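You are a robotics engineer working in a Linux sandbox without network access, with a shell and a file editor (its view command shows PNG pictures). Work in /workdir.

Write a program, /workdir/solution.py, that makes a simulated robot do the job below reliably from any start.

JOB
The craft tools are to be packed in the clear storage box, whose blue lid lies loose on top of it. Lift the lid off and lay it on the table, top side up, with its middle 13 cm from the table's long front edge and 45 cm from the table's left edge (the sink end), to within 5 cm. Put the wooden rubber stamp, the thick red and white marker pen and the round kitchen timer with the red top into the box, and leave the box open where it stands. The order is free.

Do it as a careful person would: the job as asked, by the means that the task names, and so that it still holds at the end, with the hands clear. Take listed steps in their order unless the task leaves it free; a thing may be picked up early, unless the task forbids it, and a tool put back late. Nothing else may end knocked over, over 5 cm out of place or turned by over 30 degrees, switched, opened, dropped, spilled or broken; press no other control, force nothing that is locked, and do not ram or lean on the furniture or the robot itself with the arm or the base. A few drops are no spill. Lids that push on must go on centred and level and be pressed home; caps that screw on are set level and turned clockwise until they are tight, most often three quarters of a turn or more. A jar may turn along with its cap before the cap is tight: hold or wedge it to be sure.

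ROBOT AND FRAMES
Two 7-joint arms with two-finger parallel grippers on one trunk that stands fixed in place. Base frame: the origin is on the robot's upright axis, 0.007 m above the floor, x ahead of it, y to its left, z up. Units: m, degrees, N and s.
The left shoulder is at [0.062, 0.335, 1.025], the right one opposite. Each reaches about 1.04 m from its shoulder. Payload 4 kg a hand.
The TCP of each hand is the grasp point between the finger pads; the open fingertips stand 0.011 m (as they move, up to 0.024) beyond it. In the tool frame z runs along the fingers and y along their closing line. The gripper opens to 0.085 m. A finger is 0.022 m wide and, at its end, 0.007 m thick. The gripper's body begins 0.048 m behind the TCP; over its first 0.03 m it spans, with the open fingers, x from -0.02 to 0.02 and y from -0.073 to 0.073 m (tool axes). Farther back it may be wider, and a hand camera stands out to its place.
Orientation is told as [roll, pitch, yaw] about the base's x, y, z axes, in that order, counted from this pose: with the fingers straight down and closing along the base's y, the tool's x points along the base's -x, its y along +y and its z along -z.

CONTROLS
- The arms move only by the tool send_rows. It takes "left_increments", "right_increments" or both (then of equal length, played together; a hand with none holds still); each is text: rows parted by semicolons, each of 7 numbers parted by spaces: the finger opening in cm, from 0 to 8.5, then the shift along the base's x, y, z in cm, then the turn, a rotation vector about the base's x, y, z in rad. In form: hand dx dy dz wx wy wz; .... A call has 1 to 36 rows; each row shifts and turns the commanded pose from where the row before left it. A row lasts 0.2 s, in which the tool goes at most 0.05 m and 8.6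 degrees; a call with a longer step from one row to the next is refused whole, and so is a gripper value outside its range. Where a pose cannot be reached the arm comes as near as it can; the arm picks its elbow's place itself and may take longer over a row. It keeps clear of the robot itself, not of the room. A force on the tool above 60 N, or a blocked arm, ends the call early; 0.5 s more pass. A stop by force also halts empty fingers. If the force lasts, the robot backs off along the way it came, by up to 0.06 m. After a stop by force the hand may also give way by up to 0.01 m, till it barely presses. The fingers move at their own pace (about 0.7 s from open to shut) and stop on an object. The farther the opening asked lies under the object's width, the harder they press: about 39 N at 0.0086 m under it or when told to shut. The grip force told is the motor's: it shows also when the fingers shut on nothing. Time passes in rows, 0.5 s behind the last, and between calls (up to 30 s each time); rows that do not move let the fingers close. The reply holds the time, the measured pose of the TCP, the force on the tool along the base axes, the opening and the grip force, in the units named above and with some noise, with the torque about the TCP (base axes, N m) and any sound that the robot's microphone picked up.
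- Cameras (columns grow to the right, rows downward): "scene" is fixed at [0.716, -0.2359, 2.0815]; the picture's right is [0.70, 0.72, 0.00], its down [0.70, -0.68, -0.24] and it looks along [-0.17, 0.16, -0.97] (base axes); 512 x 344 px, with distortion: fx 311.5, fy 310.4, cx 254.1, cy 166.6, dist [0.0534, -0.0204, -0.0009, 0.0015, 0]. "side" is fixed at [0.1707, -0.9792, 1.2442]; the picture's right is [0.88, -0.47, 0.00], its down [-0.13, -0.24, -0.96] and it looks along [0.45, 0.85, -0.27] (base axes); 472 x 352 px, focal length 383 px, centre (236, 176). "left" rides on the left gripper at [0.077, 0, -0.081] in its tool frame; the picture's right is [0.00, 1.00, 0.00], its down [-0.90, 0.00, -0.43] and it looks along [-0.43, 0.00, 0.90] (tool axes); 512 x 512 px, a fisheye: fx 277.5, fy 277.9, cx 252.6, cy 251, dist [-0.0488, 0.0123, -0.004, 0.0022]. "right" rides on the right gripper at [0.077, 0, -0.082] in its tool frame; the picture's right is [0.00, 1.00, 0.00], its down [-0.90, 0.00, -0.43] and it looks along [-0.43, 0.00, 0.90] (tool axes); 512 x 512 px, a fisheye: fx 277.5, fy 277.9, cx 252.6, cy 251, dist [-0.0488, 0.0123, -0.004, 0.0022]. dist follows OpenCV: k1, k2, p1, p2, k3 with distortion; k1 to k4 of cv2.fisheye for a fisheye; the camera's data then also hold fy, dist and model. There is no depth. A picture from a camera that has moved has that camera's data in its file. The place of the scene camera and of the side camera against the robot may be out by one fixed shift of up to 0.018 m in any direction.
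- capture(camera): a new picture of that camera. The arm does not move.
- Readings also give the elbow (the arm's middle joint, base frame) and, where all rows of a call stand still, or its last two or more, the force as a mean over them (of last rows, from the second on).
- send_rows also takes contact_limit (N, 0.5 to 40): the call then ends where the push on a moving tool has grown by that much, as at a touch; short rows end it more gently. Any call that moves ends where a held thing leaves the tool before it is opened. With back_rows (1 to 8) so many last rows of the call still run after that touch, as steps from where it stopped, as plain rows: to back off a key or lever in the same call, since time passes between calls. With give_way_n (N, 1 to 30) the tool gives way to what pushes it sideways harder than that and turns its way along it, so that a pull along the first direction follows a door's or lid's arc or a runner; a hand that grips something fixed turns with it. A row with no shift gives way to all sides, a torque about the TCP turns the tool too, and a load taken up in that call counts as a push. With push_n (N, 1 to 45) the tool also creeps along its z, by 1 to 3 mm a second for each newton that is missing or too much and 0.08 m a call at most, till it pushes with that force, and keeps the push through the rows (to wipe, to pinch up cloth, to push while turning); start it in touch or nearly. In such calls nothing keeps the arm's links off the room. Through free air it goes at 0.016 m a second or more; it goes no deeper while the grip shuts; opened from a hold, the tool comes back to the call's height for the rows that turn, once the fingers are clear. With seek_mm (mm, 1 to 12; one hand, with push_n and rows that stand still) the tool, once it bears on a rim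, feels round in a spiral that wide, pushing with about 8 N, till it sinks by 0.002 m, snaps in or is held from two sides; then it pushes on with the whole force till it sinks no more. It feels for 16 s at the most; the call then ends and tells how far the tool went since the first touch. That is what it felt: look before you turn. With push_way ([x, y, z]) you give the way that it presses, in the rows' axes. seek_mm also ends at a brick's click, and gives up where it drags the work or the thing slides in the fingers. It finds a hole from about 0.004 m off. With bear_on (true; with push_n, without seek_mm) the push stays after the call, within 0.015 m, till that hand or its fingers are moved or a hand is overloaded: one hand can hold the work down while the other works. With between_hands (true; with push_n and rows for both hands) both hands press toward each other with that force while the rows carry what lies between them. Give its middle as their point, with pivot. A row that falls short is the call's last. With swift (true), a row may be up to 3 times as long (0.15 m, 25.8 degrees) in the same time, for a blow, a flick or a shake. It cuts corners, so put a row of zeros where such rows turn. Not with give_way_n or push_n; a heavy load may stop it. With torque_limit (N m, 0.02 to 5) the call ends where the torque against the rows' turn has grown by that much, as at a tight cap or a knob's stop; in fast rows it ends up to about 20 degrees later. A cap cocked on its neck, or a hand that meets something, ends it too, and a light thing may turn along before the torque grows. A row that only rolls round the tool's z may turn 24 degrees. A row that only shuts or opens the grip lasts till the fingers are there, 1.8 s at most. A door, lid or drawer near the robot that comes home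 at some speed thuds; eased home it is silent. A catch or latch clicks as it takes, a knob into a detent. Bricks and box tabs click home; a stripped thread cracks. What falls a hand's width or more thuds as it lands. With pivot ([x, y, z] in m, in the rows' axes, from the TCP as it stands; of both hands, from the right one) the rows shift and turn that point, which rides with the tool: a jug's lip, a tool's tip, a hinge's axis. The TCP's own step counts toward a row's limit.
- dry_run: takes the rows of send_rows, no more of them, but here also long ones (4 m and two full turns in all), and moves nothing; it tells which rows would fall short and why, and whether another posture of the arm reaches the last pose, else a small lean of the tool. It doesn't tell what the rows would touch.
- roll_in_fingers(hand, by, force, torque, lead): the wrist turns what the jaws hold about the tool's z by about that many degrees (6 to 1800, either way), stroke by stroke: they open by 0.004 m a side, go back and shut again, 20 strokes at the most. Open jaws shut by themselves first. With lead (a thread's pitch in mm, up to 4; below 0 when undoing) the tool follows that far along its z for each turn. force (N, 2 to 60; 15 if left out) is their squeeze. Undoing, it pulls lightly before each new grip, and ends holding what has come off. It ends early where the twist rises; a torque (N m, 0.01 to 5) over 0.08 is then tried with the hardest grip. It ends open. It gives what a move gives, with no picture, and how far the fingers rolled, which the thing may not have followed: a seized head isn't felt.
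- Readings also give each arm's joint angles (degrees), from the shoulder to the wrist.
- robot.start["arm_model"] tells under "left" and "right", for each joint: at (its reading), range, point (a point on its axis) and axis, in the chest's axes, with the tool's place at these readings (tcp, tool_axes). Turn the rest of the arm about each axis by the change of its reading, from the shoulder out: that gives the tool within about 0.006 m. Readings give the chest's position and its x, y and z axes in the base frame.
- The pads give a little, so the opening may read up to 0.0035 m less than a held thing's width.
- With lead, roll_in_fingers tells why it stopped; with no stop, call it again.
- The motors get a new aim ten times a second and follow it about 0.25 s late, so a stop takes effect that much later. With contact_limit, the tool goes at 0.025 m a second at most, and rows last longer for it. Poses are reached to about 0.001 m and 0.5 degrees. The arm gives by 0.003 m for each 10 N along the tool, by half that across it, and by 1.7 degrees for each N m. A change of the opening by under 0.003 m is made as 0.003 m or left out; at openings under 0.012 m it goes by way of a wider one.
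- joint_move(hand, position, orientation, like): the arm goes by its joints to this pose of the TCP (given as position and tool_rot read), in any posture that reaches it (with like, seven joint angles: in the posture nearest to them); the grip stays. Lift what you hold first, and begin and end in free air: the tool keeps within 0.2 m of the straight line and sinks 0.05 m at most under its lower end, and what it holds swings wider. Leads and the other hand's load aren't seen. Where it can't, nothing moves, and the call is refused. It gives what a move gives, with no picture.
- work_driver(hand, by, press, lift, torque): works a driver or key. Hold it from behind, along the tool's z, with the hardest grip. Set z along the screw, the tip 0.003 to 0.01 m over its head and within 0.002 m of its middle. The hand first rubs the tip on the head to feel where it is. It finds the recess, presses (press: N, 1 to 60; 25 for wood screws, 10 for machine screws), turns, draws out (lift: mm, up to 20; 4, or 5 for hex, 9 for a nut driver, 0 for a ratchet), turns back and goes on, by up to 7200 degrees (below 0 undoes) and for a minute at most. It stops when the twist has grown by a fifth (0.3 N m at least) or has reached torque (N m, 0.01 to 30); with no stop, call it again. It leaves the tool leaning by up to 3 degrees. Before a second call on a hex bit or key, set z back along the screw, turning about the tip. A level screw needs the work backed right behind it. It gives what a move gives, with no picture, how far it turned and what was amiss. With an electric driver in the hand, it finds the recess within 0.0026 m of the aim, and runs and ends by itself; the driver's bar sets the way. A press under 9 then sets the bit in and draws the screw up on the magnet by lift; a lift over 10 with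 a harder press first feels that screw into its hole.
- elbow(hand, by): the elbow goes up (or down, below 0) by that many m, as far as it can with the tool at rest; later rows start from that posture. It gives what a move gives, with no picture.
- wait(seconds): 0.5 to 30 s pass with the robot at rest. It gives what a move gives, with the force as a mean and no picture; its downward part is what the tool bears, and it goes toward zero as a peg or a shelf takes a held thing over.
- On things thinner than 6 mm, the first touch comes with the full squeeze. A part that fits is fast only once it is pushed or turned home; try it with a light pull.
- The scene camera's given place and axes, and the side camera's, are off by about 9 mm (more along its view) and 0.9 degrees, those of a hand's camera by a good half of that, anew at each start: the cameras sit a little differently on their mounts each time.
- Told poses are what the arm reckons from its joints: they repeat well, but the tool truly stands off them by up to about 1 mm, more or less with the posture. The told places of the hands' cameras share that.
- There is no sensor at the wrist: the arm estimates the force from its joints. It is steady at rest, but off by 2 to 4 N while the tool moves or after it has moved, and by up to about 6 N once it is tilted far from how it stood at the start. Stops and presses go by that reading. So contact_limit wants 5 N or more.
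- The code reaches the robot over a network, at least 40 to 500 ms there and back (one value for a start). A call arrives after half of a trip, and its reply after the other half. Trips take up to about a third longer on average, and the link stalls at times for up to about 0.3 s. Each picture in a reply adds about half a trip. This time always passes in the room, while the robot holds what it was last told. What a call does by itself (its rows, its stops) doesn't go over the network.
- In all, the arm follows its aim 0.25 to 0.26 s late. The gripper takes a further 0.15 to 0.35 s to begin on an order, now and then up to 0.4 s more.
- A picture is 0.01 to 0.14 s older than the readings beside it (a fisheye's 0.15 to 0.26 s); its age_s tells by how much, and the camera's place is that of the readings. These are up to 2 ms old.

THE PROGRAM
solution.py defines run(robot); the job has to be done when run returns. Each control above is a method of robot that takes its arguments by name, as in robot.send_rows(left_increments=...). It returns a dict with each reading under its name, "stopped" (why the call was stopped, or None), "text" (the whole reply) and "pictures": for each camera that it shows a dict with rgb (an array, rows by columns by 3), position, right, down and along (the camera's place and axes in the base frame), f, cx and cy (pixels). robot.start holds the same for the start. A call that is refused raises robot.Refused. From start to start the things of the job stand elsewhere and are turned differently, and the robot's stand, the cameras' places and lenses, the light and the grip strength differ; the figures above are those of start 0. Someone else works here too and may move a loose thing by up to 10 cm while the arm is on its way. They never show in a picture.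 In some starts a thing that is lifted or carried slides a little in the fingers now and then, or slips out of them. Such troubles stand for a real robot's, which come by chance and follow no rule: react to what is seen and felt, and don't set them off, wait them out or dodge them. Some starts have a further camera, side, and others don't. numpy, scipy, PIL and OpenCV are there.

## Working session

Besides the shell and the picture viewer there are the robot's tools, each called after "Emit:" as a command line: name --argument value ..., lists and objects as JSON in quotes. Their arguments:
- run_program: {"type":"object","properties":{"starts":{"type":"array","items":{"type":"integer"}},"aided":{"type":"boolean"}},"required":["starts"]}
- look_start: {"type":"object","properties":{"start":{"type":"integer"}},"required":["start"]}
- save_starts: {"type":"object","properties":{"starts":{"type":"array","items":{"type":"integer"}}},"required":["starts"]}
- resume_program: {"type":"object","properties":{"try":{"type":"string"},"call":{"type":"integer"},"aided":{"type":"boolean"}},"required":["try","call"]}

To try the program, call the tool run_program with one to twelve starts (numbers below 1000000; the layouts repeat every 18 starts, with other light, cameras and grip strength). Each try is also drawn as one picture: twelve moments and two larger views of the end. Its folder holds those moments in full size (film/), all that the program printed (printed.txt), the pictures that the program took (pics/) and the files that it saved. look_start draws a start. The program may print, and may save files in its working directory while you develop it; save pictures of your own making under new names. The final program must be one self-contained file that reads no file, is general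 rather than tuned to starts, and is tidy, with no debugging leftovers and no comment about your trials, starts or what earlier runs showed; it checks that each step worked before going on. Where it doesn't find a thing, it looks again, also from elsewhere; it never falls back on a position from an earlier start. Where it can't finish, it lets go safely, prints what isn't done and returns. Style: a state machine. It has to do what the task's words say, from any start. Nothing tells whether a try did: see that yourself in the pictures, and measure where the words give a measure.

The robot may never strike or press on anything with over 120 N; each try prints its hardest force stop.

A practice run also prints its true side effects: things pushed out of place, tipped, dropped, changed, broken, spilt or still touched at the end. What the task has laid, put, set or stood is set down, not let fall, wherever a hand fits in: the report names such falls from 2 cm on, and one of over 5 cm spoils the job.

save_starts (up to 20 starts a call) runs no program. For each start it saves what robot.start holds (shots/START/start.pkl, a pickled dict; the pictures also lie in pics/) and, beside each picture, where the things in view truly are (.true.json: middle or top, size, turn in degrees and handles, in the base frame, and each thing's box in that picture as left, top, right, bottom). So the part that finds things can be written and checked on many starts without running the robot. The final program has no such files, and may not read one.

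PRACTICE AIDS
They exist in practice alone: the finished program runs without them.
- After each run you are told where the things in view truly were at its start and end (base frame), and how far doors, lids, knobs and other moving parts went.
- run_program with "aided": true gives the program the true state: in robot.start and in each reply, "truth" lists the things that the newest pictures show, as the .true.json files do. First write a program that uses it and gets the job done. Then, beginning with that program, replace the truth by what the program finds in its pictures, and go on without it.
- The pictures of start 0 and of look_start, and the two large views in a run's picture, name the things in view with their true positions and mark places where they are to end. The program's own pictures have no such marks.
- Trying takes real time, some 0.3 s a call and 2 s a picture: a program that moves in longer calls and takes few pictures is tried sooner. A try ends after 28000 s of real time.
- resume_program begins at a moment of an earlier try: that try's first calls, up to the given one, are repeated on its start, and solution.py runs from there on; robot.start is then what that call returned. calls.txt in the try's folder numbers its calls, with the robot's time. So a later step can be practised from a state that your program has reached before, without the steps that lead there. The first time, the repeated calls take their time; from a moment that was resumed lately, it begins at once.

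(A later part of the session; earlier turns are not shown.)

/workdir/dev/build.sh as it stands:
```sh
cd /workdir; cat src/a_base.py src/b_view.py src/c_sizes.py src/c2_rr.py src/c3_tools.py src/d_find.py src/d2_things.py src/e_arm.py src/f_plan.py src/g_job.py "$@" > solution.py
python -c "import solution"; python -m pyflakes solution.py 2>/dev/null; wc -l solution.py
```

```bash
cd /workdir && cat src/a_base.py src/b_view.py src/c_sizes.py src/c2_rr.py
```

```text
"""Packs the stamp, the marker and the timer into the storage box.

The left hand takes the lid by its overhanging end and lays it on the table;
the right hand then sets the three tools down in the box, one at a time.
Everything is found by fitting known shapes to the pictures of the hand
cameras.  Lengths are in metres, angles in radians, places in the base frame.
"""
import copy
from collections import namedtuple
from functools import partial

import cv2
import numpy as np
from scipy.ndimage import gaussian_filter, map_coordinates
from scipy.spatial.transform import Rotation

DEG = np.pi / 180
UP = np.array([0.0, 0.0, 1.0])


class Setback(Exception):
    """A step did not work out as planned."""


def require(condition, complaint):
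    if not condition:
        raise Setback(complaint)


# ---------------------------------------------------------------- geometry

def turn(vector):
    """Rotation matrix of a rotation vector."""
    return Rotation.from_rotvec(vector).as_matrix()


def turn_between(start, end):
    """Rotation vector that leads from one orientation to another."""
    return Rotation.from_matrix(end @ start.T).as_rotvec()


def yawed(angle):
    """Rotation matrices about the upright, for one angle or many."""
    c, s = np.cos(angle), np.sin(angle)
    o = np.zeros_like(c)
    return np.stack([c, -s, o, s, c, o, o, o, o + 1], -1).reshape(np.shape(c) + (3, 3))


def unit(vectors):
    return vectors / (np.linalg.norm(vectors, axis=-1, keepdims=True) + 1e-12)


def wrap(angle, period=2 * np.pi):
    return (angle + period / 2) % period - period / 2


def to_base(place, points):
    """Base coordinates of points given in the frame of a place (x, y, z, yaw)."""
    return np.asarray(points) @ yawed(place[3]).T + place[:3]


def to_local(place, points):
    return (np.asarray(points) - place[:3]) @ yawed(place[3])


def grid(*axes):
    """All combinations of the values of the axes, one in each row."""
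    return np.stack(np.meshgrid(*axes, indexing="ij"), -1).reshape(-1, len(axes)).astype(float)


def spread(reach, step):
    """Evenly spaced values from -reach to reach."""
    count = int(round(reach / step))
    return np.arange(-count, count + 1) * step


def rectangle_distance(points, half_x, half_y, radius):
    """Signed distance, seen from above, to a rectangle with round corners."""
    dx = np.abs(points[..., 0]) - half_x + radius
    dy = np.abs(points[..., 1]) - half_y + radius
    return (np.hypot(np.maximum(dx, 0), np.maximum(dy, 0))
            + np.minimum(np.maximum(dx, dy), 0) - radius)


def climb(score, start, steps, halvings=4):
    """Pattern search for the best parameters; score rates many rows at once."""
    best, steps = np.array(start, float), np.array(steps, float)
    moves = grid(*[(0, -1, 1) if step else (0,) for step in steps])
    moves = moves[np.abs(moves).sum(1) <= 3]
    for _ in range(halvings + 1):
        for _ in range(8):
            values = score(best + moves * steps)
            best = best + moves[values.argmax()] * steps
            if values.argmax() == 0:
                break
        steps /= 2
    return best, float(values.max())


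def search(score, guesses, steps, tries=3, least_blur=0):
    """Best parameters and their score: a blurred look at all guesses, a sharp one at the best."""
    parts = np.array_split(guesses, len(guesses) // 2000 + 1)
    values = np.concatenate([score(part, 2.5) for part in parts])
    fits = []
    for _ in range(tries):
        guess = guesses[values.argmax()]
        values[(np.abs(guesses - guess) <= 3 * np.array(steps)).all(1)] = -np.inf
        rough, _ = climb(lambda rows: score(rows, 1.5), guess, steps, 0)
        fits.append(climb(lambda rows: score(rows, least_blur), rough, np.divide(steps, 2), 2))
    return max(fits, key=lambda fit: fit[1])


# ------------------------------------------------------- the robot's build

Pose = namedtuple("Pose", "point axes")
Joints = namedtuple("Joints", "bearing lift swivel elbow twist bend roll")

FINGERS_DOWN = np.diag([-1.0, 1.0, -1.0])
SIDE = {"left": 1, "right": -1}
SHOULDER = {hand: np.array([0.06, 0.33 * side, 1.025]) for hand, side in SIDE.items()}
UPPER_ARM, FOREARM, HAND_LENGTH = 0.421, 0.314, 0.310
FULL_REACH, FULL_BEND = 0.712, 111 * DEG
CAMERA_PLACE, NEAREST_EYE = np.array([0.077, 0, -0.081]), 0.32
WIDE_OPEN = 0.085


def tip_length(opening):
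    """How far the fingertips stand beyond the TCP."""
    return np.interp(opening, [0, 0.02, 0.04, 0.06, 0.075, 0.085],
                     [0.024, 0.0237, 0.022, 0.0185, 0.0145, 0.011])


def finger_balls(opening):
    """Balls (x, y, z, radius in the tool frame) that cover fingers and palm."""
    tip, half = tip_length(opening), opening / 2
    balls = [(0, y, -0.070, 0.022) for y in (-0.022, 0, 0.022)]
    for side in (-1, 1):
        balls += [(x, side * (half + 0.004), tip - back, 0.006)
                  for x in (-0.006, 0.006) for back in (0.004, 0.012, 0.020, 0.028)]
        balls += [(0, side * (half + 0.008), tip - 0.040, 0.015),
                  (0, side * (half + 0.020), tip - 0.058, 0.014),
                  (0, side * (half + 0.012) / 2, -0.055, 0.020),
                  (0, side * (half / 2 + 0.040), -0.068, 0.014),
                  (0, side * 0.052, -0.088, 0.018)]
    return np.array(balls + [(0, 0, -0.105, 0.044)])


def hand_balls(opening):
    """Balls that cover the whole hand, with its camera, up to the wrist."""
    camera = [(0.083, y, -0.094, 0.024) for y in (-0.008, 0.008)] + [(0.058, 0, -0.125, 0.024)]
    collar = [(0.052, y, -0.162, 0.022) for y in (-0.028, 0, 0.028)]
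    wrist = [(0, 0, z, 0.045) for z in np.arange(-0.13, -0.28, -0.025)]
    joint = [(0, 0, -HAND_LENGTH, 0.06)]
    return np.vstack([finger_balls(opening), camera, collar, wrist, joint])


def wrist_of(pose):
    return pose.point - HAND_LENGTH * pose.axes[..., 2]


def downward(spin, tilt=0.0, sway=0.0):
    """Fingers down, the camera toward spin; tilt swings the fingers toward that side."""
    return yawed(spin) @ turn([sway, 0, 0]) @ turn([0, -tilt, 0]) @ np.diag([1.0, -1.0, -1.0])


def level(heading, dip=0.0):
    """Fingers level, one above the other, with the camera on their left."""
    return yawed(heading) @ turn([0, dip, 0]) @ np.array([[0.0, 0, 1], [1, 0, 0], [0, 1, 0]])


def posture(hand, pose, wrist_back=False):
    """Joint angles that reach a pose (or many) with the elbow up."""
    x, y, z = (wrist_of(pose) - SHOULDER[hand]).T
    bearing, out = np.arctan2(y, x), np.hypot(x, y)
    cosine = (out ** 2 + z ** 2 - UPPER_ARM ** 2 - FOREARM ** 2) / (2 * UPPER_ARM * FOREARM)
    elbow = np.arccos(np.clip(cosine, -1, 1))
    lift = np.arctan2(out, z) - np.angle(UPPER_ARM + FOREARM * np.exp(1j * elbow))
    forearm = yawed(bearing) @ turn(np.multiply.outer(lift + elbow, [0, 1, 0]))
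    rest = forearm.swapaxes(-1, -2) @ pose.axes @ yawed(np.pi)
    sign, side = -1 if wrist_back else 1, SIDE[hand]
    twist = np.arctan2(sign * rest[..., 1, 2], sign * rest[..., 0, 2])
    bend = sign * np.arccos(np.clip(rest[..., 2, 2], -1, 1))
    roll = np.arctan2(sign * rest[..., 2, 1], -sign * rest[..., 2, 0])
    return Joints(-side * bearing, lift, 0, elbow, side * twist, bend, side * roll)


def leaned_to_reach(hand, pose):
    """The pose (or many), leaning toward the shoulder as far as the arm needs to get there."""
    line = pose.point - SHOULDER[hand]
    far = np.linalg.norm(line, axis=-1)
    reach = FULL_REACH - 0.1 * np.clip(pose.point[..., 2] - 0.95, 0, 0.3)
    allowed = np.arccos(np.clip(
        (far ** 2 + HAND_LENGTH ** 2 - reach ** 2) / (2 * far * HAND_LENGTH), -1, 1))
    fingers = pose.axes[..., 2]
    excess = np.arccos(np.clip((fingers * unit(line)).sum(-1), -1, 1)) - allowed
    lean = unit(np.cross(fingers, line)) * np.maximum(excess, 0)[..., None]
    return Pose(pose.point, turn(lean) @ pose.axes)


# ---------------------------------------------------------------- pictures

class View:
    """One picture, with its camera and with maps of its edges and colours."""

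    def __init__(self, picture, mount=np.zeros(4)):
        told = np.array([picture["right"], picture["down"], picture["along"]], float)
        self.eye = np.array(picture["position"], float) + mount[:3] @ told
        self.axes = yawed(mount[3]).T @ told
        self.focal = np.array([picture["f"], picture.get("fy", picture["f"])])
        self.centre = np.array([picture["cx"], picture["cy"]])
        self.fisheye = picture.get("model") == "fisheye"
        dist = list(picture.get("dist", [0] * 5))
        self.lens = dist[::-1] + [1] if self.fisheye else [dist[4], dist[1], dist[0], 1]

        self.rgb = np.asarray(picture["rgb"])
        rows, columns = self.rgb.shape[:2]
        self.pixels = np.stack(np.meshgrid(np.arange(columns), np.arange(rows)), -1)
        self.clear = np.zeros((rows, columns), np.float32)
        self.clear[2:-2, 2:-2] = 1
        if self.fisheye:
            self.clear *= np.linalg.norm((self.pixels - self.centre) / self.focal, axis=-1) < 1.03

        self.tone = np.log(cv2.GaussianBlur(self.rgb.astype(np.float32), (0, 0), 0.9) + 12)
        red, green, blue = self.tone.transpose(2, 0, 1)
        paling = slope_of(self.tone.min(-1))
        self.maps = {"edges": self._edge_field(),
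                     "paling": paling / np.hypot(np.abs(paling), 0.012),
                     "blue": ramp(blue - red, -0.05, 0.35) * ramp(blue - green, 0.0, 0.22)}
        self._hide(self.clear == 0)

    def _edge_field(self):
        """Edge strength (0 to 1) and twice the edge normal's angle, as complex numbers."""
        slope = slope_of(self.tone)
        power = (np.abs(slope) ** 2).mean(-1)
        grain = max(4 * np.percentile(power[self.clear > 0], 40), 0.008 ** 2)
        sharp = ramp(power / (cv2.GaussianBlur(power, (0, 0), 2) + 1e-9), 0.7, 1.5)
        return sharp * (slope ** 2).mean(-1) / (cv2.dilate(power, np.ones((5, 5))) + grain)

    def _hide(self, mask):
        self.clear = self.clear * ~mask
        self.maps = {name: image * ~mask for name, image in self.maps.items()}
        self._blurred = {}

    def without(self, balls=(), solid=None):
        """The same view, less what these balls or the solid with these corner points cover."""
        mask = np.zeros(self.clear.shape, np.uint8)
        if solid is not None:
            hull = cv2.convexHull(self.project(solid).round().astype(np.int32))
            mask = cv2.dilate(cv2.fillConvexPoly(mask, hull, 1), np.ones((7, 7)))
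        rays = self.rays(self.pixels) if len(balls) else None
        for ball in balls:
            line = ball[:3] - self.eye
            mask |= rays @ line > np.sqrt(max(line @ line - (ball[3] + 0.002) ** 2, 0))
        view = copy.copy(self)
        view._hide(mask > 0)
        return view

    def against(self, table_points):
        """The same view, with maps of the tools' colours as they differ from the table's."""
        spots = self.project(table_points[self.sees(table_points) > 0.99]).astype(int)
        table = self.tone[spots[:, 1], spots[:, 0]] if len(spots) else self.tone[self.clear > 0]
        red, green, blue = (self.tone - np.median(table, 0)).transpose(2, 0, 1)
        pale = ramp(green, -1.5, -1.1) * ramp(red - green, -0.55, -0.35) * self.clear
        view = copy.copy(self)
        view.maps = dict(self.maps, red=ramp(red - green, 0.17, 0.4) * self.clear,
                         white=ramp(blue - red, 0.08, 0.25) * pale,
                         plain=ramp(green - red, -0.6, -0.4) * pale)
        return view

    def since(self, earlier, height):
        """The same view, with a map of what has changed at that height since an earlier one."""
        rays = self.rays(self.pixels)
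        points = self.eye + rays * (height - self.eye[2]) / np.minimum(rays[..., 2:], -0.05)
        pixels = earlier.project(points).astype(np.float32)
        shared = self.clear * read(earlier.clear, pixels)
        change = self.tone - cv2.remap(earlier.tone, pixels, None, cv2.INTER_LINEAR)
        change = cv2.GaussianBlur(change - np.median(change[shared > 0.99], 0), (0, 0), 1.5)
        view = copy.copy(self)
        view.maps = dict(self.maps, new=ramp(np.linalg.norm(change, axis=-1), 0.12, 0.3) * shared)
        return view

    def blurred(self, name, blur):
        if (name, blur) not in self._blurred:
            self._blurred[name, blur] = gaussian_filter(self.maps[name], blur) * (1 + blur / 3)
        return self._blurred[name, blur]

    def project(self, points):
        """The pixels at which points show."""
        seen = (points - self.eye) @ self.axes.T
        aside = np.hypot(seen[..., 0], seen[..., 1]) + 1e-12
        angle = np.arctan2(aside, seen[..., 2])
        size = angle if self.fisheye else np.tan(np.minimum(angle, 1.5))
        size = size * np.polyval(self.lens, np.minimum(size ** 2, 1.5))
        return seen[..., :2] * (size / aside)[..., None] * self.focal + self.centre

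    def rays(self, pixels):
        """The directions in which pixels look."""
        offset = (np.asarray(pixels, float) - self.centre) / self.focal
        size = shown = np.linalg.norm(offset, axis=-1, keepdims=True) + 1e-12
        for _ in range(3):
            size = shown / np.polyval(self.lens, np.minimum(size ** 2, 1.5))
        angle = size if self.fisheye else np.arctan(size)
        return np.concatenate([offset / shown * np.sin(angle), np.cos(angle)], -1) @ self.axes

    def sees(self, points):
        return read(self.clear, self.project(points))

    def colour(self, name, points):
        """From 1 where the points have that colour to -1 where they have another; 0 if unseen."""
        pixels = self.project(points)
        return 2 * read(self.maps[name], pixels) - read(self.clear, pixels)

    def trace(self, points, tangents):
        pixels = self.project(points)
        return Trace(self, pixels, self.project(points + 1e-4 * tangents) - pixels)


class Trace:
    """The edges of a shape as they would lie in a view: pixels, and the way along each."""

    def __init__(self, view, pixels, ways):
        self.view, self.pixels = view, pixels
        self.right = unit(ways)[..., ::-1] * [-1, 1]

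    def seen(self, aside=0):
        return read(self.view.clear, self.pixels + aside * self.right)

    def match(self, blur):
        """How well the picture has such an edge: -1 to 1."""
        field = read(self.view.blurred("edges", blur), self.pixels)
        return (field * (self.right @ [1, -1j]) ** 2).real

    def paling(self, blur):
        """How clearly the picture is paler on the left of the edge than on its right: -1 to 1."""
        field = read(self.view.blurred("paling", blur), self.pixels)
        return -(field * (self.right @ [1, -1j])).real

    def step(self, colour, aside):
        """By how much a colour is stronger on the left of the edge than on its right."""
        image = self.view.maps[colour]
        left, right = (read(image, self.pixels + side * self.right) for side in (-aside, aside))
        return (left - right) * self.seen(aside)


def slope_of(image):
    """The gradient of an image, as complex numbers."""
    return (cv2.Scharr(image, -1, 1, 0) + 1j * cv2.Scharr(image, -1, 0, 1)) / 32


def read(image, pixels):
    """The values of an image at, or between, its pixels; 0 outside it."""
    return map_coordinates(image, [pixels[..., 1], pixels[..., 0]], order=1)


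def ramp(values, low, high):
    return np.clip((values - low) / (high - low), 0, 1)


def strokes(segments, count):
    """Points and tangents along straight segments, given by their ends."""
    start, end = np.array(segments, float).transpose(1, 0, 2)[:, :, None]
    points = start + (end - start) * ((np.arange(count) + 0.5) / count)[:, None]
    return points.reshape(-1, 3), np.repeat(unit(end - start)[:, 0], count, 0)


def placed(places, points, *directions):
    """Points and directions of a shape in the base frame, for each of many places."""
    axes = yawed(-places[:, 3])
    return [points @ axes + places[:, None, :3]] + [part @ axes for part in directions]


def pad_edges(opening):
    """Points and tangents on the edges of the finger pads that the hand's camera sees."""
    segments = []
    for side in (-1, 1):
        face, inner, outer = side * (opening / 2 + np.array([0, 0.0017, 0.007]))
        flank = [(0.011, inner, 0.0073), (0.011, outer, 0.0073),
                 (0.011, outer, -0.027), (0.011, inner, -0.027)]
        segments += zip(flank, flank[1:] + flank[:1])
        segments += [((0.008, face, 0.0095), (-0.008, face, 0.0095)),
                     ((-0.010, face, 0.0075), (-0.010, face, -0.020))]
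    return strokes(segments, 8)


def find_mount(shots):
    """Shift and roll of a hand's camera on its mount, from where it sees its own fingers."""
    views = [View(shot.picture) for shot in shots]

    def score(mounts, blur):
        total = 0
        for view, shot in zip(views, shots):
            points, tangents = [part @ shot.pose.axes.T for part in pad_edges(shot.opening)]
            seen = (points + shot.pose.point - view.eye) @ view.axes.T - mounts[:, None, :3]
            seen = view.eye + seen @ yawed(mounts[:, 3]) @ view.axes
            total += view.trace(seen, tangents).match(blur).mean(1)
        return total / len(views)

    mounts = grid(spread(0.014, 0.002), spread(0.014, 0.002), spread(0.024, 0.003), [0])
    return search(score, mounts, [0.001, 0.001, 0.0015, 0.01], tries=4)[0]


Shot = namedtuple("Shot", "picture pose opening")


def balls_at(pose, balls):
    """Balls (x, y, z, radius) given in the frame of a pose, in the base frame."""
    return np.c_[balls[:, :3] @ pose.axes.T + pose.point, balls[:, 3]]


def hand_view(shot, mount):
    """What a hand's camera shows beside its own fingers."""
    return View(shot.picture, mount).without(balls_at(shot.pose, finger_balls(shot.opening)))


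# --------------------------------------------------- the things of the job

# Lid: x along its length.  Box: y along its length.  Both from their underside.
LID_HALF, LID_CORNER, LID_HEIGHT = np.array([0.200, 0.145]), 0.045, 0.0235
BOX_HALF, BOX_CORNER, BOX_HEIGHT = np.array([0.1405, 0.1955]), 0.042, 0.242
BOX_WALL_INSET = [0.036, 0.011]
BOX_FLOOR_HALF = np.array([0.055, 0.095])
BOX_FILLING = 0.04
BOX_SLOTS = {"marker pen": (0, 0), "kitchen timer": (-0.03, -0.09), "rubber stamp": (-0.03, 0.09)}

# Lines round the clear box: height, inset, and how much paler it looks within than without.
BOX_LINES = [(0.235, 0, 2), (0.235, 0.013, -1), (0.012, 0.029, 1), (0.012, 0.040, -0.5)]

# Table: from its front left corner, x away from the robot, y to the left.
TABLE_LENGTH, BARE_DEPTH, USUAL_TABLE_HEIGHT = 1.66, 0.30, 0.78
LID_GOAL, LID_SLACK = np.array([0.13, -0.45, 0.0]), 0.042

TRAVEL_HEIGHT = BOX_HEIGHT + 0.10
NEAR_HEIGHT, CLUTTER_HEIGHT = 0.085, 0.10
FULL_STEP, GENTLE_STEP = 0.049, 0.02
LONGEST_SLIDE = 0.065  # of a thing in the fingers
LID_OPENING, GRIP_GAP, RELEASE_GAP = 0.06, 0.035, 0.019
LID_RAISE = 0.003  # the shutting fingers lift the lid rather than press it on the rim


def rounded_rectangle(half_x, half_y, radius, spacing=0.008):
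    """Points, tangents and outward normals round a level rectangle with round corners."""
    points, normals = [], []
    for quarter in range(4):
        out, along = ((half_x, half_y), (half_y, half_x))[quarter % 2]
        side = np.arange(radius - along, along - radius, spacing)
        arc = yawed(np.arange(0, np.pi / 2, spacing / radius))[..., 0]
        corner = [out - radius, along - radius, 0] + radius * arc
        axes = yawed(quarter * np.pi / 2).T
        points.append(np.vstack([grid([out], side, [0]), corner]) @ axes)
        normals.append(np.vstack([grid([1], 0 * side, [0]), arc]) @ axes)
    normals = np.vstack(normals)
    return np.vstack(points), np.cross(UP, normals), normals
```

```bash
cd /workdir && cat src/c3_tools.py src/d_find.py src/d2_things.py
```

```text
Part = namedtuple("Part", "points colour")

# A shape at rest: the point at which it is gripped, its width there, how far above the
# ground the fingertips then are, and whether they may close on it from any side.
Rest = namedtuple("Rest", "parts balls grip width tip_height any_way")


def turned_part(colour, profile):
    """A round part, from its heights and radii in millimetres."""
    ring = yawed(np.arange(0, 360, 12) * DEG)[..., 0]
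    points = np.vstack([height * UP + radius * ring for height, radius in profile])
    return Part(points / 1000, colour)


def resting(shape, tilt, grip, width, tip_height, roll=0):
    """One way in which a shape can stand or lie, and where on its axis it is then gripped."""
    parts, balls = shape
    axes = turn([0, tilt * DEG, 0]) @ yawed(roll * DEG)
    lowest = min((part.points @ axes[2]).min() for part in parts)
    pose = Pose(-np.r_[grip * axes[:2, 2], lowest], axes)
    return Rest([Part(part.points @ axes.T + pose.point, part.colour) for part in parts],
                balls_at(pose, np.array(balls) / 1000), pose.point + grip * axes[:, 2],
                width, tip_height, any_way=tilt % 180 == 0)


# Each shape stands along z: its convex parts, and balls (in millimetres) that cover it.
MARKER = ([turned_part("red", [(0, 7.5), (7, 8)]),
           turned_part("white", [(7, 8.5), (84, 8.5)]),
           turned_part("red", [(85, 9), (135, 9)])],
          [(0, 0, height, 12) for height in np.linspace(9, 126, 9)])
TIMER = ([turned_part("plain", [(0, 27), (4, 31), (35, 31)]),
          turned_part("plain", [(36, 31.5), (50, 31.5)]),
          turned_part("red", [(50, 31), (53, 30), (58, 26), (62, 18)])],
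         [(0, 0, 20, 36), (0, 0, 38, 34)])
STAMP = ([Part(grid([-28, 28], [-12, 12], [0, 4]) / 1000, "red"),
          Part(grid([-31, 31], [-15, 15], [4, 20]) / 1000, "plain"),
          Part(grid([-31, 31], [-15, 15], [19.5, 20]) / 1000, "plain"),
          turned_part("plain", [(20, 9), (36, 7.5)]),
          turned_part("plain", [(38, 8), (52, 12), (62, 13.5), (70, 12), (76, 8), (78, 3)])],
         [(-18, 0, 11, 21), (18, 0, 11, 21), (0, 0, 40, 13), (0, 0, 64, 15)])

# The ways in which each tool can rest, the usual one first.
RESTS = {
    "marker pen": [resting(MARKER, 90, 0.068, 0.018, 0.002)],
    "kitchen timer": [resting(TIMER, 0, 0.022, 0.062, 0.006),
                      resting(TIMER, 50, 0.022, 0.062, 0.008),
                      resting(TIMER, 90, 0.022, 0.062, 0.008),
                      resting(TIMER, 135, 0.024, 0.062, 0.012),
                      resting(TIMER, 180, 0.018, 0.062, 0.022)],
    "rubber stamp": [resting(STAMP, 0, 0.062, 0.027, 0.032),
                     resting(STAMP, 92, 0.013, 0.062, 0.003, roll=90),
                     resting(STAMP, 90, 0.013, 0.030, 0.008),
                     resting(STAMP, 114, 0.013, 0.030, 0.008)],
}


class Thing(namedtuple("Thing", "name rest place fit")):
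    """A tool at a place; fit tells how well the pictures bear that out."""

    def balls(self):
        return balls_at(Pose(self.place[:3], yawed(self.place[3])), self.rest.balls)

    def overlaps(self, other):
        mine, theirs = self.balls()[:, None], other.balls()
        gaps = np.linalg.norm(mine[..., :2] - theirs[:, :2], axis=-1)
        return (gaps < 0.6 * (mine[..., 3] + theirs[:, 3])).any()

    def carried(self, start, end):
        """The tool after the hand that holds it has gone from one pose to another."""
        twist = turn_between(start.axes, end.axes)[2]
        point = end.point + yawed(twist) @ (self.place[:3] - start.point)
        return self._replace(place=np.r_[point, self.place[3] + twist])


# ------------------------------------------- finding lid, box and table

def lid_solid(lid):
    outline = to_base(lid, rounded_rectangle(*LID_HALF, LID_CORNER)[0])
    return np.vstack([outline, outline + LID_HEIGHT * UP])


def box_solid(box):
    rim, _, outward = rounded_rectangle(*BOX_HALF, BOX_CORNER)
    return to_base(box, np.vstack([rim + BOX_HEIGHT * UP, rim - BOX_WALL_INSET[0] * outward]))


def in_box(box, points):
    """Whether points lie, seen from above, within the foot of the box."""
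    return rectangle_distance(to_local(box, points), *BOX_HALF, BOX_CORNER) < -BOX_WALL_INSET[0]


def floor_points(box):
    """Points on top of what lies in the box."""
    return to_base(box, grid(spread(0.095, 0.006), spread(0.15, 0.006), [BOX_FILLING]))


def spot_lid(view, places):
    """The one of many places where a blue patch is most like the lid, and how much so."""
    inside = grid(spread(0.17, 0.085), spread(0.12, 0.06), [LID_HEIGHT])
    outside = rounded_rectangle(*(LID_HALF + 0.025), LID_CORNER, 0.08)[0] + LID_HEIGHT * UP
    values = (view.colour("blue", placed(places, inside)[0]).mean(1)
              - view.colour("blue", placed(places, outside)[0]).mean(1))
    return places[values.argmax()], values.max() / 2


def fit_lid(views, guess, reach=0.04, rise=0.03):
    """The lid's place near a guess, and how well its outline fits; near edges count most."""
    outline = rounded_rectangle(*(LID_HALF - 0.001), LID_CORNER, 0.015)

    def score(places, blur):
        points, tangents, normals = placed(places, *outline)
        values, weights = [], []
        for view in views:
            facing = ((view.eye - points) * normals).sum(-1, keepdims=True) > 0
            trace = view.trace(points + np.where(facing, 0, LID_HEIGHT - 0.0015) * UP, tangents)
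            values.append((trace.match(blur) + trace.step("blue", 3.5 * blur)) / 2)
            weights.append(1 / ((view.eye - points) ** 2).sum(-1))
        return np.average(values, (0, 2), weights)

    steps = np.array([1, 1, 1, 4]) * min(reach / 4, 0.01)
    changes = grid(*map(spread, (reach, reach, rise, 2 * reach), steps))
    return search(score, guess + changes, 0.4 * steps * [1, 1, rise > 0, 1], least_blur=1.5)


def box_lines():
    """Points, tangents (the paler side on their left) and weights of the lines on the box."""
    lines = []
    for height, inset, paling in BOX_LINES:
        corner = max(BOX_CORNER - inset, 0.02)
        points, tangents, _ = rounded_rectangle(*(BOX_HALF - inset), corner, 0.025)
        lines.append((points + height * UP, tangents * paling, np.full(len(points), abs(paling))))
    return map(np.concatenate, zip(*lines))


def fit_box(views, guess, reach=0.12):
    """The box's place near a guess, and how well the milky bands of its rim and foot fit."""
    points, tangents, weights = box_lines()

    def score(places, blur):
        traces = [view.trace(*placed(places, points, tangents)) for view in views]
        values = [(trace.paling(blur) + trace.match(blur), trace.seen()) for trace in traces]
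        fit, seen = np.mean(values, 0) @ weights / weights.sum()
        return fit / np.maximum(seen, 0.3) / 2

    changes = grid(spread(reach, 0.008), spread(reach, 0.008), [0], spread(2 * reach, 0.04))
    return search(score, guess + changes, [0.003, 0.003, 0, 0.015], tries=5, least_blur=1.5)


def fit_table(views, box):
    """The table's front left corner, and how well the weaker of the two edges fits."""
    def match(views, places, segment, blur):
        edge = placed(places, *strokes([segment], 60))
        seen = np.array([view.sees(edge[0]).mean(1) for view in views]) + 1e-6
        found = np.array([view.trace(*edge).match(blur).mean(1) for view in views]) / seen
        return np.exp((seen * np.log(np.maximum(found, 0.03))).sum(0) / seen.sum(0))

    def front(places, blur):
        return match(views, places, [(0, -0.6, 0), (0, 0.7, 0)], blur)

    def left(ways, blur):
        corners = np.c_[to_base(edge, ways * [0, 1, 0]), np.full(len(ways), edge[3])]
        leftmost = sorted(views, key=lambda view: view.eye[1])[-3:]
        return match(leftmost, corners, [(0.01, 0, 0), (0.7, 0, 0)], blur)

    changes = grid(np.arange(-0.3, -0.06, 0.004), [0], [0], spread(20 * DEG, 0.7 * DEG))
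    edge, front_fit = search(front, box + changes, [0.002, 0, 0, 0.005], tries=5)
    way, left_fit = search(left, grid(np.arange(0.55, 1.2, 0.003)), [0.002], tries=5)
    return np.r_[to_base(edge, [0, way[0], 0]), edge[3]], min(front_fit, left_fit)


# ------------------------------------------------------- finding the tools

def silhouette(view, rest, place):
    """Pixels on the visible outlines of the parts, the way along each, and the colour inside."""
    parts = [Part(to_base(place, part.points), part.colour) for part in rest.parts]
    parts.sort(key=lambda part: np.linalg.norm(part.points.mean(0) - view.eye))
    found, nearer = [], []
    for points, colour in parts:
        hull = cv2.convexHull(view.project(points).astype(np.float32), clockwise=True)[:, 0]
        sides = np.roll(hull, -1, 0) - hull
        lengths = np.linalg.norm(sides, axis=1) + 1e-9
        ends = np.cumsum(lengths)
        girth = ends[-1] * np.linalg.norm(points[0] - view.eye) / view.focal[0]
        count = int(np.clip(girth / 0.006, 16 if colour == "red" else 4, 60))
        marks = (np.arange(count) + 0.5) * ends[-1] / count
        side = np.searchsorted(ends, marks)
        pixels = hull[side] + sides[side] * (1 - (ends[side] - marks) / lengths[side])[:, None]
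        shown = np.ones(count, bool)
        for corners, outward in nearer:
            shown &= ((pixels[:, None] - corners) * outward).sum(-1).max(1) > 1
        found.append((pixels[shown], sides[side[shown]], np.full(shown.sum(), colour)))
        nearer.append((hull, unit(sides)[:, ::-1] * [-1, 1]))
    return [np.concatenate(column) for column in zip(*found)]


def outline_fit(view, rest, places, blur):
    """For near places of one yaw, how well a tool's outline fits, and how much of it is seen."""
    pixels, ways, colours = silhouette(view, rest, places.mean(0))
    shifts = view.project(places[:, :3] + rest.balls[:, 2].mean() * UP)
    trace = Trace(view, pixels + (shifts - shifts.mean(0))[:, None], ways)
    values, seen = trace.match(blur), trace.seen()
    for colour in set(colours):
        part = colours == colour
        edge = Trace(view, trace.pixels[:, part], ways[part])
        if colour == "plain":
            inside = read(view.maps[colour], edge.pixels - 2 * edge.right)
            values[:, part] = 1.5 * values[:, part] * inside + (inside - seen[:, part]) / 2
        else:
            values[:, part] = (values[:, part] + edge.step(colour, 2 + blur)) / 2
    crosswise = np.abs(trace.right @ [trace.right[:, 0], trace.right[:, 1]]) < 0.7
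    weakest = (values @ crosswise / np.maximum(crosswise.sum(0), 1)).min(1)
    return (values.mean(1) + weakest) / 2, seen.mean(1)


def likeness(views, rest, places, blur):
    """For many places near each other, how well the views show a tool that rests there."""
    weights = np.array([1 / np.sum((places[:, :3].mean(0) - view.eye) ** 2) for view in views])
    values = np.zeros(len(places))
    for yaw in np.unique(places[:, 3]):
        rows = places[:, 3] == yaw
        fits = [outline_fit(view, rest, places[rows], blur) for view in views]
        fit, seen = np.average(fits, 0, weights)
        values[rows] = fit / np.maximum(seen, 0.3 + 0.5 / len(views))
    return values


def fit_thing(views, name, spot, reach, rests):
    """The tool as it fits best within reach of a spot."""
    things = []
    for rest in rests:
        size = np.linalg.norm(rest.balls[:, :2], axis=1).max()
        turn_step = 0 if size < 0.001 else min(0.008 / size, 15 * DEG)
        yaws = np.arange(0, np.pi * (2 - rest.any_way), turn_step) if turn_step else [0]
        changes = grid(yaws, [0], spread(reach, 0.005), spread(reach, 0.005))[:, ::-1]
        fit = search(partial(likeness, views, rest), np.r_[spot, 0] + changes,
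                     [0.002, 0.002, 0, turn_step / 3])
        things.append(Thing(name, rest, *fit))
    return max(things, key=lambda thing: thing.fit)


def hint_map(view, colour):
    """Where a view has small red patches, new outlines or, on wood, edges that run all ways."""
    smooth, edges, patches = gaussian_filter, view.blurred("edges", 1), view.maps[colour]
    if colour == "red":
        return smooth(patches, 3) - smooth(patches, 20)
    if colour == "new":
        return smooth(np.abs(edges) * patches, 8) * smooth(patches, 6)
    field = edges * cv2.erode(patches, np.ones((5, 5)))
    field = field * np.abs(field)
    return np.sqrt(np.maximum(smooth(np.abs(field), 10) - np.abs(smooth(field, 10)), 0))


def likely_spots(views, points, colour, height, count):
    """Those of the points over which, at that height, the hints of a colour are strongest."""
    marks = points + height * UP
    total = sum(read(hint_map(view, colour) * view.clear, view.project(marks)) for view in views)
    values = total / np.maximum(sum(view.sees(marks) for view in views), 0.4 + 0.4 * len(views))
    spots = []
    while len(spots) < count and values.max() > 0.04:
        spots.append(points[values.argmax()])
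        values[np.linalg.norm(points - spots[-1], axis=1) < 0.045] = 0
    return spots


def candidates(views, name, points):
    """The tool in its usual rest, as it fits at each likely spot among the points."""
    rest = RESTS[name][0]
    middle = rest.parts[-1].points.mean(0)
    if rest.parts[-1].colour == "red":
        spots = likely_spots(views, points, "red", middle[2], 6)
    else:
        spots = likely_spots(views, points, "plain", 0.025, 12)
    reach = max(0.03, np.hypot(*middle[:2]) + 0.01)
    return [fit_thing(views, name, spot, reach, [rest]) for spot in spots]


def fallen_candidates(views, name, points):
    """The tool in any rest, as it fits where something has come to lie among the points."""
    things = []
    for spot in likely_spots(views, points, "new", 0.02, 7):
        thing = fit_thing(views, name, spot, 0.04, RESTS[name])
        new = np.mean([view.colour("new", thing.balls()[:, :3]) for view in views])
        things.append(thing._replace(fit=thing.fit * ramp(new, -1, 0.3)))
    return things
```

```bash
cd /workdir && cat src/e_arm.py src/f_plan.py
```

```text
# -------------------------------------------------------------------- arms

def raised(pose, height):
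    """The same pose at another height."""
    return Pose(np.r_[pose.point[:2], height], pose.axes)


def shifted(pose, shift):
    return Pose(pose.point + shift, pose.axes)


def stacked(poses):
    return Pose(*map(np.array, zip(*poses)))


def in_steps(stops, step, swing):
    """Poses that lead from stop to stop, by no more than that shift and that turn at a time."""
    poses = []
    for start, goal in zip(stops, stops[1:]):
        shift, twist = goal.point - start.point, turn_between(start.axes, goal.axes)
        count = int(max(np.linalg.norm(shift) / step, np.linalg.norm(twist) / swing)) + 1
        poses += [Pose(start.point + part * shift, turn(part * twist) @ start.axes)
                  for part in np.arange(1, count + 1) / count]
    return poses


def way_through(hand, stops):
    """A way through poses with the fingers down, on which the camera never faces the robot."""
    def split(pose):
        spin = np.arctan2(pose.axes[1, 0], pose.axes[0, 0])
        return np.r_[pose.point, spin, turn_between(downward(0.0), yawed(-spin) @ pose.axes)]

    way = stops[:1]
    for start, goal in zip(stops, stops[1:]):
        change = split(goal) - split(start)
        count = int(max(np.linalg.norm(change[:3]) / FULL_STEP, abs(change[3]) / (16 * DEG))) + 1
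        for values in np.linspace(split(start), split(goal), count + 1)[1:-1]:
            axes = yawed(values[3]) @ turn(values[4:]) @ downward(0.0)
            way.append(leaned_to_reach(hand, Pose(values[:3], axes)))
        way.append(goal)
    return way


def viewpoint(hand, eye):
    """A pose from which the hand's camera looks down from about the given place."""
    axes = downward(0.0, 22 * DEG)
    eye = np.r_[max(eye[0], NEAREST_EYE), eye[1:]]
    return leaned_to_reach(hand, Pose(eye - axes @ CAMERA_PLACE, axes))


class Arm:
    """Moves one arm and takes the pictures of its camera.

    empty_way leads the hand between free air and its work; load_way leads on from its grip.
    """

    def __init__(self, robot, hand):
        self.robot, self.hand, self.readings = robot, hand, robot.start
        self.aim, self.asked_opening = self.pose, WIDE_OPEN
        self.mount = np.zeros(4)
        self.empty_way, self.load_way = [], []

    @property
    def pose(self):
        angles = Rotation.from_euler("xyz", self.readings[self.hand + "_tool_rot"], degrees=True)
        return Pose(np.array(self.readings[self.hand + "_position"], float),
                    angles.as_matrix() @ FINGERS_DOWN)

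    @property
    def opening(self):
        return self.readings[self.hand + "_opening"]

    @property
    def holding(self):
        return (self.asked_opening == 0 and self.opening > 0.005
                and self.readings[self.hand + "_grasp_force"] > 8)

    def gap_to(self, pose):
        """How far the hand is from a pose; a turn counts as it shows at a tenth of a metre."""
        return max(np.linalg.norm(self.pose.point - pose.point),
                   0.1 * np.linalg.norm(turn_between(self.pose.axes, pose.axes)))

    def _increments(self, poses):
        """The rows that lead from the present aim through the poses, as a named argument."""
        rows = []
        for last, pose in zip([self.aim, *poses], poses):
            lengths = 100 * np.r_[self.asked_opening, pose.point - last.point]
            numbers = np.r_[lengths, turn_between(last.axes, pose.axes)]
            rows.append(" ".join("%.5f" % number for number in numbers))
        return {self.hand + "_increments": "; ".join(rows)}

    def _send(self, poses, **options):
        """Plays a row for each pose, as far as the arm gets; returns why it was stopped."""
        for first in range(0, len(poses), 36):
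            part = poses[first:first + 36]
            self.readings = self.robot.send_rows(**self._increments(part), **options)
            if self.readings["stopped"] or "out of reach" in self.readings["text"]:
                self.aim = self.pose
                break
            self.aim = part[-1]
        stopped = self.readings["stopped"] or ""
        require("left the tool" not in stopped, "the %s hand lost what it held" % self.hand)
        return stopped

    def can_follow(self, poses):
        return "fall short" not in self.robot.dry_run(**self._increments(poses))["text"]

    def follow(self, poses, step=FULL_STEP, swing=8 * DEG, slack=0.02):
        """Goes through the poses in free air and comes to rest at the last."""
        goal = poses[-1]
        stopped = self._send(in_steps([self.aim, *poses, goal], step, swing))
        if not stopped and not self.holding and 0.003 < self.gap_to(goal) < 0.02:
            self.aim = self.pose
            stopped = self._send(in_steps([self.aim, goal, goal], step, swing))
        require(not stopped, stopped)
        require(self.gap_to(goal) < slack, "the %s hand fell short of its goal" % self.hand)

    def go(self, *goals, slack=0.02):
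        """Goes to poses with the fingers down."""
        self.follow(way_through(self.hand, [self.aim, *goals])[1:], slack=slack)

    def feel_along(self, poses, force=8):
        """Goes slowly through the poses; tells whether something stopped the hand."""
        return bool(self._send(in_steps([self.aim, *poses], 0.005, 2 * DEG), contact_limit=force))

    def lower_along(self, poses, slack, force=8):
        """Feels its way down; a touch too far from the end counts only if it is felt again."""
        for _ in range(2):
            self.feel_along(poses, force)
            if self.gap_to(poses[-1]) < slack:
                return
            poses = [pose for pose in poses[:-1] if pose.point[2] < self.aim.point[2]] + poses[-1:]
        raise Setback("something is in the way of the %s hand" % self.hand)

    def press_along(self, poses, force=10):
        """Goes through the poses while the fingertips press on what is under them."""
        stopped = self._send(in_steps([self.aim, *poses], 0.01, 2 * DEG), push_n=force)
        self.aim = self.pose
        require(not stopped, stopped)

    def swing_to(self, pose, wrist_back=False):
        """Goes by the joints to a pose high above the table, and brings the elbow up."""
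        angles = Rotation.from_matrix(pose.axes @ FINGERS_DOWN).as_euler("xyz", degrees=True)
        self.readings = self.robot.joint_move(
            hand=self.hand, position=pose.point.tolist(), orientation=angles.tolist(),
            like=np.degrees(posture(self.hand, pose, wrist_back)).tolist())
        self.aim, self.empty_way = self.pose, []
        require(self.gap_to(pose) < 0.02, "the %s arm did not get into its posture" % self.hand)

    def set_opening(self, opening):
        self.asked_opening = min(opening, WIDE_OPEN)
        self._send([self.aim] * 2)

    def index_on(self, way):
        """Which pose of a way the hand is nearest to."""
        return int(np.argmin([self.gap_to(pose) for pose in way]))

    def put_back(self):
        """Sets a load down where it was taken or, if that way is barred, on what is under it."""
        self.feel_along(self.load_way[self.index_on(self.load_way)::-1], force=12)
        if self.gap_to(self.load_way[0]) < LONGEST_SLIDE:
            self.load_way = []
        else:
            self.feel_along([shifted(self.aim, -TRAVEL_HEIGHT * UP)])

    def withdraw(self, gap):
        """Puts any load back, opens by that gap and follows its way up into free air."""
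        if self.holding and self.load_way:
            self.put_back()
        self.set_opening(self.opening + gap)
        way = self.load_way or self.empty_way
        if way:
            here, heights = self.index_on(way), stacked(way).point[:, 2]
            tops = np.flatnonzero(heights > heights.max() - 0.005)
            top = tops[np.abs(tops - here).argmin()]
            self.follow(way[here:top + 1] or way[top:here + 1][::-1], GENTLE_STEP, slack=0.05)
        self.empty_way, self.load_way = [], []
        self.set_opening(WIDE_OPEN)

    def shot(self):
        picture = self.robot.capture(camera=self.hand)["pictures"][self.hand]
        return Shot(picture, self.pose, self.opening)

    def look(self):
        return hand_view(self.shot(), self.mount)


# ------------------------------------------------------- plans for the lid

def wrist_room(pose):
    """How much room the left wrist has from the robot's own shoulders, post and plate."""
    wrist = wrist_of(pose)
    rooms = [np.linalg.norm(wrist - SHOULDER["left"]) - 0.26,
             np.linalg.norm(wrist[:2] - SHOULDER["right"][:2]) - 0.155,
             wrist[0] - np.interp(wrist[1], [-0.08, -0.04, 0.3, 0.5], [-0.005, 0.025, 0.025, -0.3])]
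    if wrist[2] < 0.88:
        rooms.append(max(wrist[0] - 0.21, wrist[1] - 0.53))
    if wrist[1] < 0:
        rooms.append(0.5 * (FULL_BEND - posture("left", pose).bend))
    return min(rooms)


def lid_hold(lid, aside, slant, depth, dip=0.0):
    """The left hand at the lid's near end, with the TCP that deep past the edge."""
    point = to_base(lid, [depth - LID_HALF[0], aside, LID_HEIGHT / 2 + LID_RAISE])
    return Pose(point, level(lid[3] + slant, dip))


def full_depth(slant):
    """The depth at which the lid's edge all but meets the palm; only then is it held level."""
    return 0.048 * np.cos(slant) - 0.02 * abs(np.sin(slant)) - 0.004


def finger_depth(slant):
    """How far the fingertips reach past the lid's edge in a full grip."""
    return full_depth(slant) + 0.022 * np.cos(slant) + 0.011 * abs(np.sin(slant))


def lid_sag(slant):
    """How far the lid's far end can sag, till its panel rests on the lower fingertip."""
    return 2 * LID_HALF[0] * np.sin(np.arctan2(0.02, finger_depth(slant)))


def roomy_lid_hold(lid, aside, slant, depth, dip=0.0, room=0.0):
    """The nearest pose at that depth that leaves the wrist so much room."""
    changes = grid(spread(0.2, 0.01), spread(40 * DEG, 2 * DEG))
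    for change in sorted(changes, key=lambda change: np.hypot(*change * [1, 0.3])):
        pose = lid_hold(lid, aside + change[0], slant + change[1], depth, dip)
        if wrist_room(pose) >= room:
            return pose
    raise Setback("the lid is too near to the robot")


def choose_lid_hold(lid):
    """Where along the near end, and at what slant, the hand takes the lid."""
    def cost(choice):
        aside, slant = choice
        room = wrist_room(lid_hold(lid, aside, slant, full_depth(slant)))
        lever = aside * np.cos(slant) + 0.17 * np.sin(slant)
        return 100 * max(0.005 - room, 0) + abs(slant) + 8 * abs(lever)
    return min(grid(spread(0.07, 0.01), spread(40 * DEG, 2 * DEG)), key=cost)


def moved_along(pose, start, end):
    """The pose of a hand whose load has gone from one place to another."""
    return Pose(to_base(end, to_local(start, pose.point)), yawed(end[3] - start[3]) @ pose.axes)


def backed_off(pose):
    return shifted(pose, -0.085 * pose.axes[:, 2])


def choose_lid_rest(table, box, lid, hold):
    """A place at the goal that leaves room for the lid, the lower finger and the wrist."""
    outline = rounded_rectangle(*LID_HALF, LID_CORNER)[0]

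    def place(choice):
        return np.r_[to_base(table, LID_GOAL + [*choice[:2], 0]), table[3] + choice[2]]

    def cost(choice):
        pose = moved_along(hold, lid, place(choice))
        to_box = rectangle_distance(to_local(box, to_base(place(choice), outline)),
                                    *BOX_HALF, BOX_CORNER).min()
        to_table = -to_local(table, pose.point + 0.026 * pose.axes[:, 2])[0]
        room = min(map(wrist_room, (pose, backed_off(pose), shifted(pose, 0.14 * UP))))
        lacks = np.maximum([0.02 - to_box, 0.02 - to_table, -room], 0)
        return lacks @ [3, 2, 10] + np.hypot(*choice[:2]) + 0.02 * abs(choice[2])

    choices = grid([-0.012, -0.02], [0, 0.008, 0.016, 0.024], np.arange(-60, -3, 2) * DEG)
    return place(min(choices, key=cost))


def way_round_shoulder(start, goal, count=12):
    """Poses of the level left hand on which its wrist passes in front of the shoulder."""
    poses, twist = [], turn_between(start.axes, goal.axes)
    for part in np.arange(1, count) / count:
        axes = turn(part * twist) @ start.axes
        wrist = (1 - part) * wrist_of(start) + part * wrist_of(goal) - SHOULDER["left"]
        lacking = 0.27 ** 2 - wrist[1] ** 2 - wrist[2] ** 2
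        if lacking > 0:
            wrist[0] = max(wrist[0], np.sqrt(lacking))
        poses.append(Pose(SHOULDER["left"] + wrist + HAND_LENGTH * axes[:, 2], axes))
    return poses + [goal]


# ----------------------------------------------------- plans for the tools

# A way down for the right hand, from high over near to its end, and the least room on it.
Approach = namedtuple("Approach", "cost room end near high")


def box_distance(box, points):
    """Distance to the walls and the rim of the box, from inside or outside."""
    local = to_local(box, points)
    height = local[..., 2]
    aside = rectangle_distance(local, *BOX_HALF, BOX_CORNER)
    inset = np.interp(height, [0, BOX_HEIGHT], BOX_WALL_INSET)
    wall = np.hypot(aside + inset, np.maximum(height - BOX_HEIGHT, 0)) - 0.004
    rim = np.hypot(aside + 0.007, height - BOX_HEIGHT + 0.008) - 0.010
    return np.minimum(wall, rim)


def free_room(poses, balls, box, others):
    """For each of many poses, the least gap from the balls to the box and the other things."""
    centres = poses.point[:, None] + balls[:, :3] @ poses.axes.transpose(0, 2, 1)
    gaps = box_distance(box, centres)
    for thing in others:
        for ball in thing.balls():
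            gaps = np.minimum(gaps, np.linalg.norm(centres - ball[:3], axis=-1) - ball[3])
    return (gaps - balls[:, 3]).min(1)


def best_approach(ends, costs, balls, box, others, drift):
    """The best of many end poses of the right hand, with a way down to it from above the rim."""
    wrists = wrist_of(ends) - SHOULDER["right"]
    spins = np.arctan2(ends.axes[:, 1, 0], ends.axes[:, 0, 0])
    rolls = np.abs(spins - np.arctan2(wrists[:, 1], wrists[:, 0]))
    usable = ((np.linalg.norm(wrists, axis=1) < FULL_REACH - 0.004)
              & (np.maximum(rolls, np.abs(spins)) < 150 * DEG))
    if not usable.any():
        return None
    ends = Pose(ends.point[usable], ends.axes[usable])
    near = ends.point + NEAR_HEIGHT * UP
    high = ends.point * [1, 1, 0] + drift + (box[2] + TRAVEL_HEIGHT) * UP
    points = [ends.point + (near - ends.point) * part for part in (0.33, 0.67, 1)]
    points += [near + (high - near) * part for part in np.arange(1, 7) / 6]
    way = [ends] + [leaned_to_reach("right", Pose(point, ends.axes)) for point in points]
    room = np.min([free_room(poses, balls, box, others) for poses in way], 0)
    strain = np.maximum(posture("right", way[-1]).bend - FULL_BEND, 0)
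    costs = costs[usable] + 0.1 * rolls[usable] + 20 * strain + 4 * np.exp(-room / 0.01)
    best = costs.argmin()
    stops = [Pose(poses.point[best], poses.axes[best]) for poses in (way[0], way[3], way[-1])]
    return Approach(costs[best], room[best], *stops)


def grip_pose(thing, axes):
    """The pose in which the fingers, standing that way, close on the thing."""
    rest = thing.rest
    lowest = 0.011 * abs(axes[2, 0]) + (rest.width / 2 + 0.012) * abs(axes[2, 1])
    beyond = (rest.grip[2] - rest.tip_height - lowest) / -axes[2, 2]
    depth = beyond - tip_length(rest.width)
    return Pose(to_base(thing.place, rest.grip) + depth * axes[:, 2], axes)


def plan_take(thing, lean, box, others):
    """How the right hand, leaning that way, comes down on the thing."""
    rest = thing.rest
    spins = np.arange(0, 360, 10) * DEG if rest.any_way else thing.place[3] + np.array([0, np.pi])
    ends = stacked([grip_pose(thing, downward(spin, *lean)) for spin in spins])
    costs = np.full(len(spins), 1.5 * lean[0] ** 2 + 3 * abs(lean[1]) + 15 * lean[1] ** 2)
    local = to_local(box, thing.place[:3])
    away = unit(np.r_[local[:2] - np.clip(local[:2], -0.85 * BOX_HALF, 0.85 * BOX_HALF), 0])
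    off_box = away * max(0.13 - rectangle_distance(local, *BOX_HALF, BOX_CORNER), 0)
    off_edge = np.array([np.clip(-local[0], 0, 0.07), 0, 0])
    balls = hand_balls(min(rest.width + GRIP_GAP, WIDE_OPEN))
    return best_approach(ends, costs, balls, box, others, yawed(box[3]) @ (off_box + off_edge))


def load_balls(thing, hold):
    """Balls, in the tool frame, that cover the hand and the thing which it took in that pose."""
    balls = thing.balls()
    balls[:, :3] = (balls[:, :3] - hold.point) @ hold.axes
    return np.vstack([balls, hand_balls(min(thing.rest.width + RELEASE_GAP, WIDE_OPEN))])


def plan_put(thing, hold, box, others, step=0.015):
    """Where in the box the thing, taken in that pose, is set down."""
    balls = thing.balls()
    middle = np.r_[balls[:, :2].mean(0), thing.place[2]]
    choices = grid(spread(0.045, step), spread(0.09, step), np.arange(0, 360, 20) * DEG)
    spots = to_base(box, np.c_[choices[:, :2], np.full(len(choices), BOX_FILLING)])
    turns = yawed(choices[:, 2])
    ends = Pose(spots + turns @ (hold.point - middle), turns @ hold.axes)
    lying = spots[:, None] + (balls[:, :3] - middle) @ turns.transpose(0, 2, 1)
    outside = rectangle_distance(to_local(box, lying), *BOX_FLOOR_HALF, 0).max(1)
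    costs = 60 * np.maximum(outside, 0) + 8 * np.abs(choices[:, :2] - BOX_SLOTS[thing.name]).sum(1)
    return best_approach(ends, costs, load_balls(thing, hold), box, others, np.zeros(3))


def plan_carry(thing, hold, put, box, others, lifts):
    """Two ways: low over the table to a free spot beside the box, and from there over the rim."""
    balls, hang = load_balls(thing, hold), hold.point[2] - thing.place[2]

    def beside(aside, gap, height, axes):
        point = to_base(box, [aside, -BOX_HALF[1] - gap, hang + height])
        return leaned_to_reach("right", Pose(point, axes))

    def ways(choice):
        aside, gap, top_gap, lift = choice
        lifted = leaned_to_reach("right", shifted(hold, lift * UP))
        foot, spun = (beside(aside, gap, lift, pose.axes) for pose in (hold, put.end))
        top = beside(aside, top_gap, BOX_HEIGHT + 0.045, put.end.axes)
        return (way_through("right", [hold, lifted, foot, spun]),
                way_through("right", [spun, top, put.high]))

    def cost(choice):
        low, over = ways(choice)
        room = free_room(stacked(in_steps(low + over, 0.025, np.inf)), balls, box, others)
        return np.exp(-room / 0.008).sum() + np.abs(choice) @ [3, 2, 4, 4]

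    choices = grid([0, -0.04, 0.04], np.arange(0.1, 0.23, 0.03), [0.06, 0.08, 0.11], lifts)
    return ways(min(choices, key=cost))


def choose_take(thing, box, others):
    """The way of taking the thing that serves best both on the table and in the box."""
    leans = grid([0, 10, 20, 30, -10, -20], [0, -7, 7, -14, 14]) * DEG
    takes = filter(None, (plan_take(thing, lean, box, others) for lean in leans))
    best, least = None, np.inf
    for take in sorted(takes, key=lambda plan: plan.cost):
        put = take.cost < least and plan_put(thing, take.end, box, others, step=0.045)
        if put and take.cost + put.cost < least:
            best, least = take, take.cost + put.cost
    return best
```

```bash
cd /workdir && bash dev/build.sh && grep -n "open(\|pickle\|truth\|import " solution.py; md5sum solution.py; cp solution.py /tmp/final_v1.py
```

```text
1558 solution.py
8:import copy
9:from collections import namedtuple
10:from functools import partial
12:import cv2
13:import numpy as np
14:from scipy.ndimage import gaussian_filter, map_coordinates
15:from scipy.spatial.transform import Rotation
36cc35ef5cb51bacdaa5defe19ac6d54  solution.py
```

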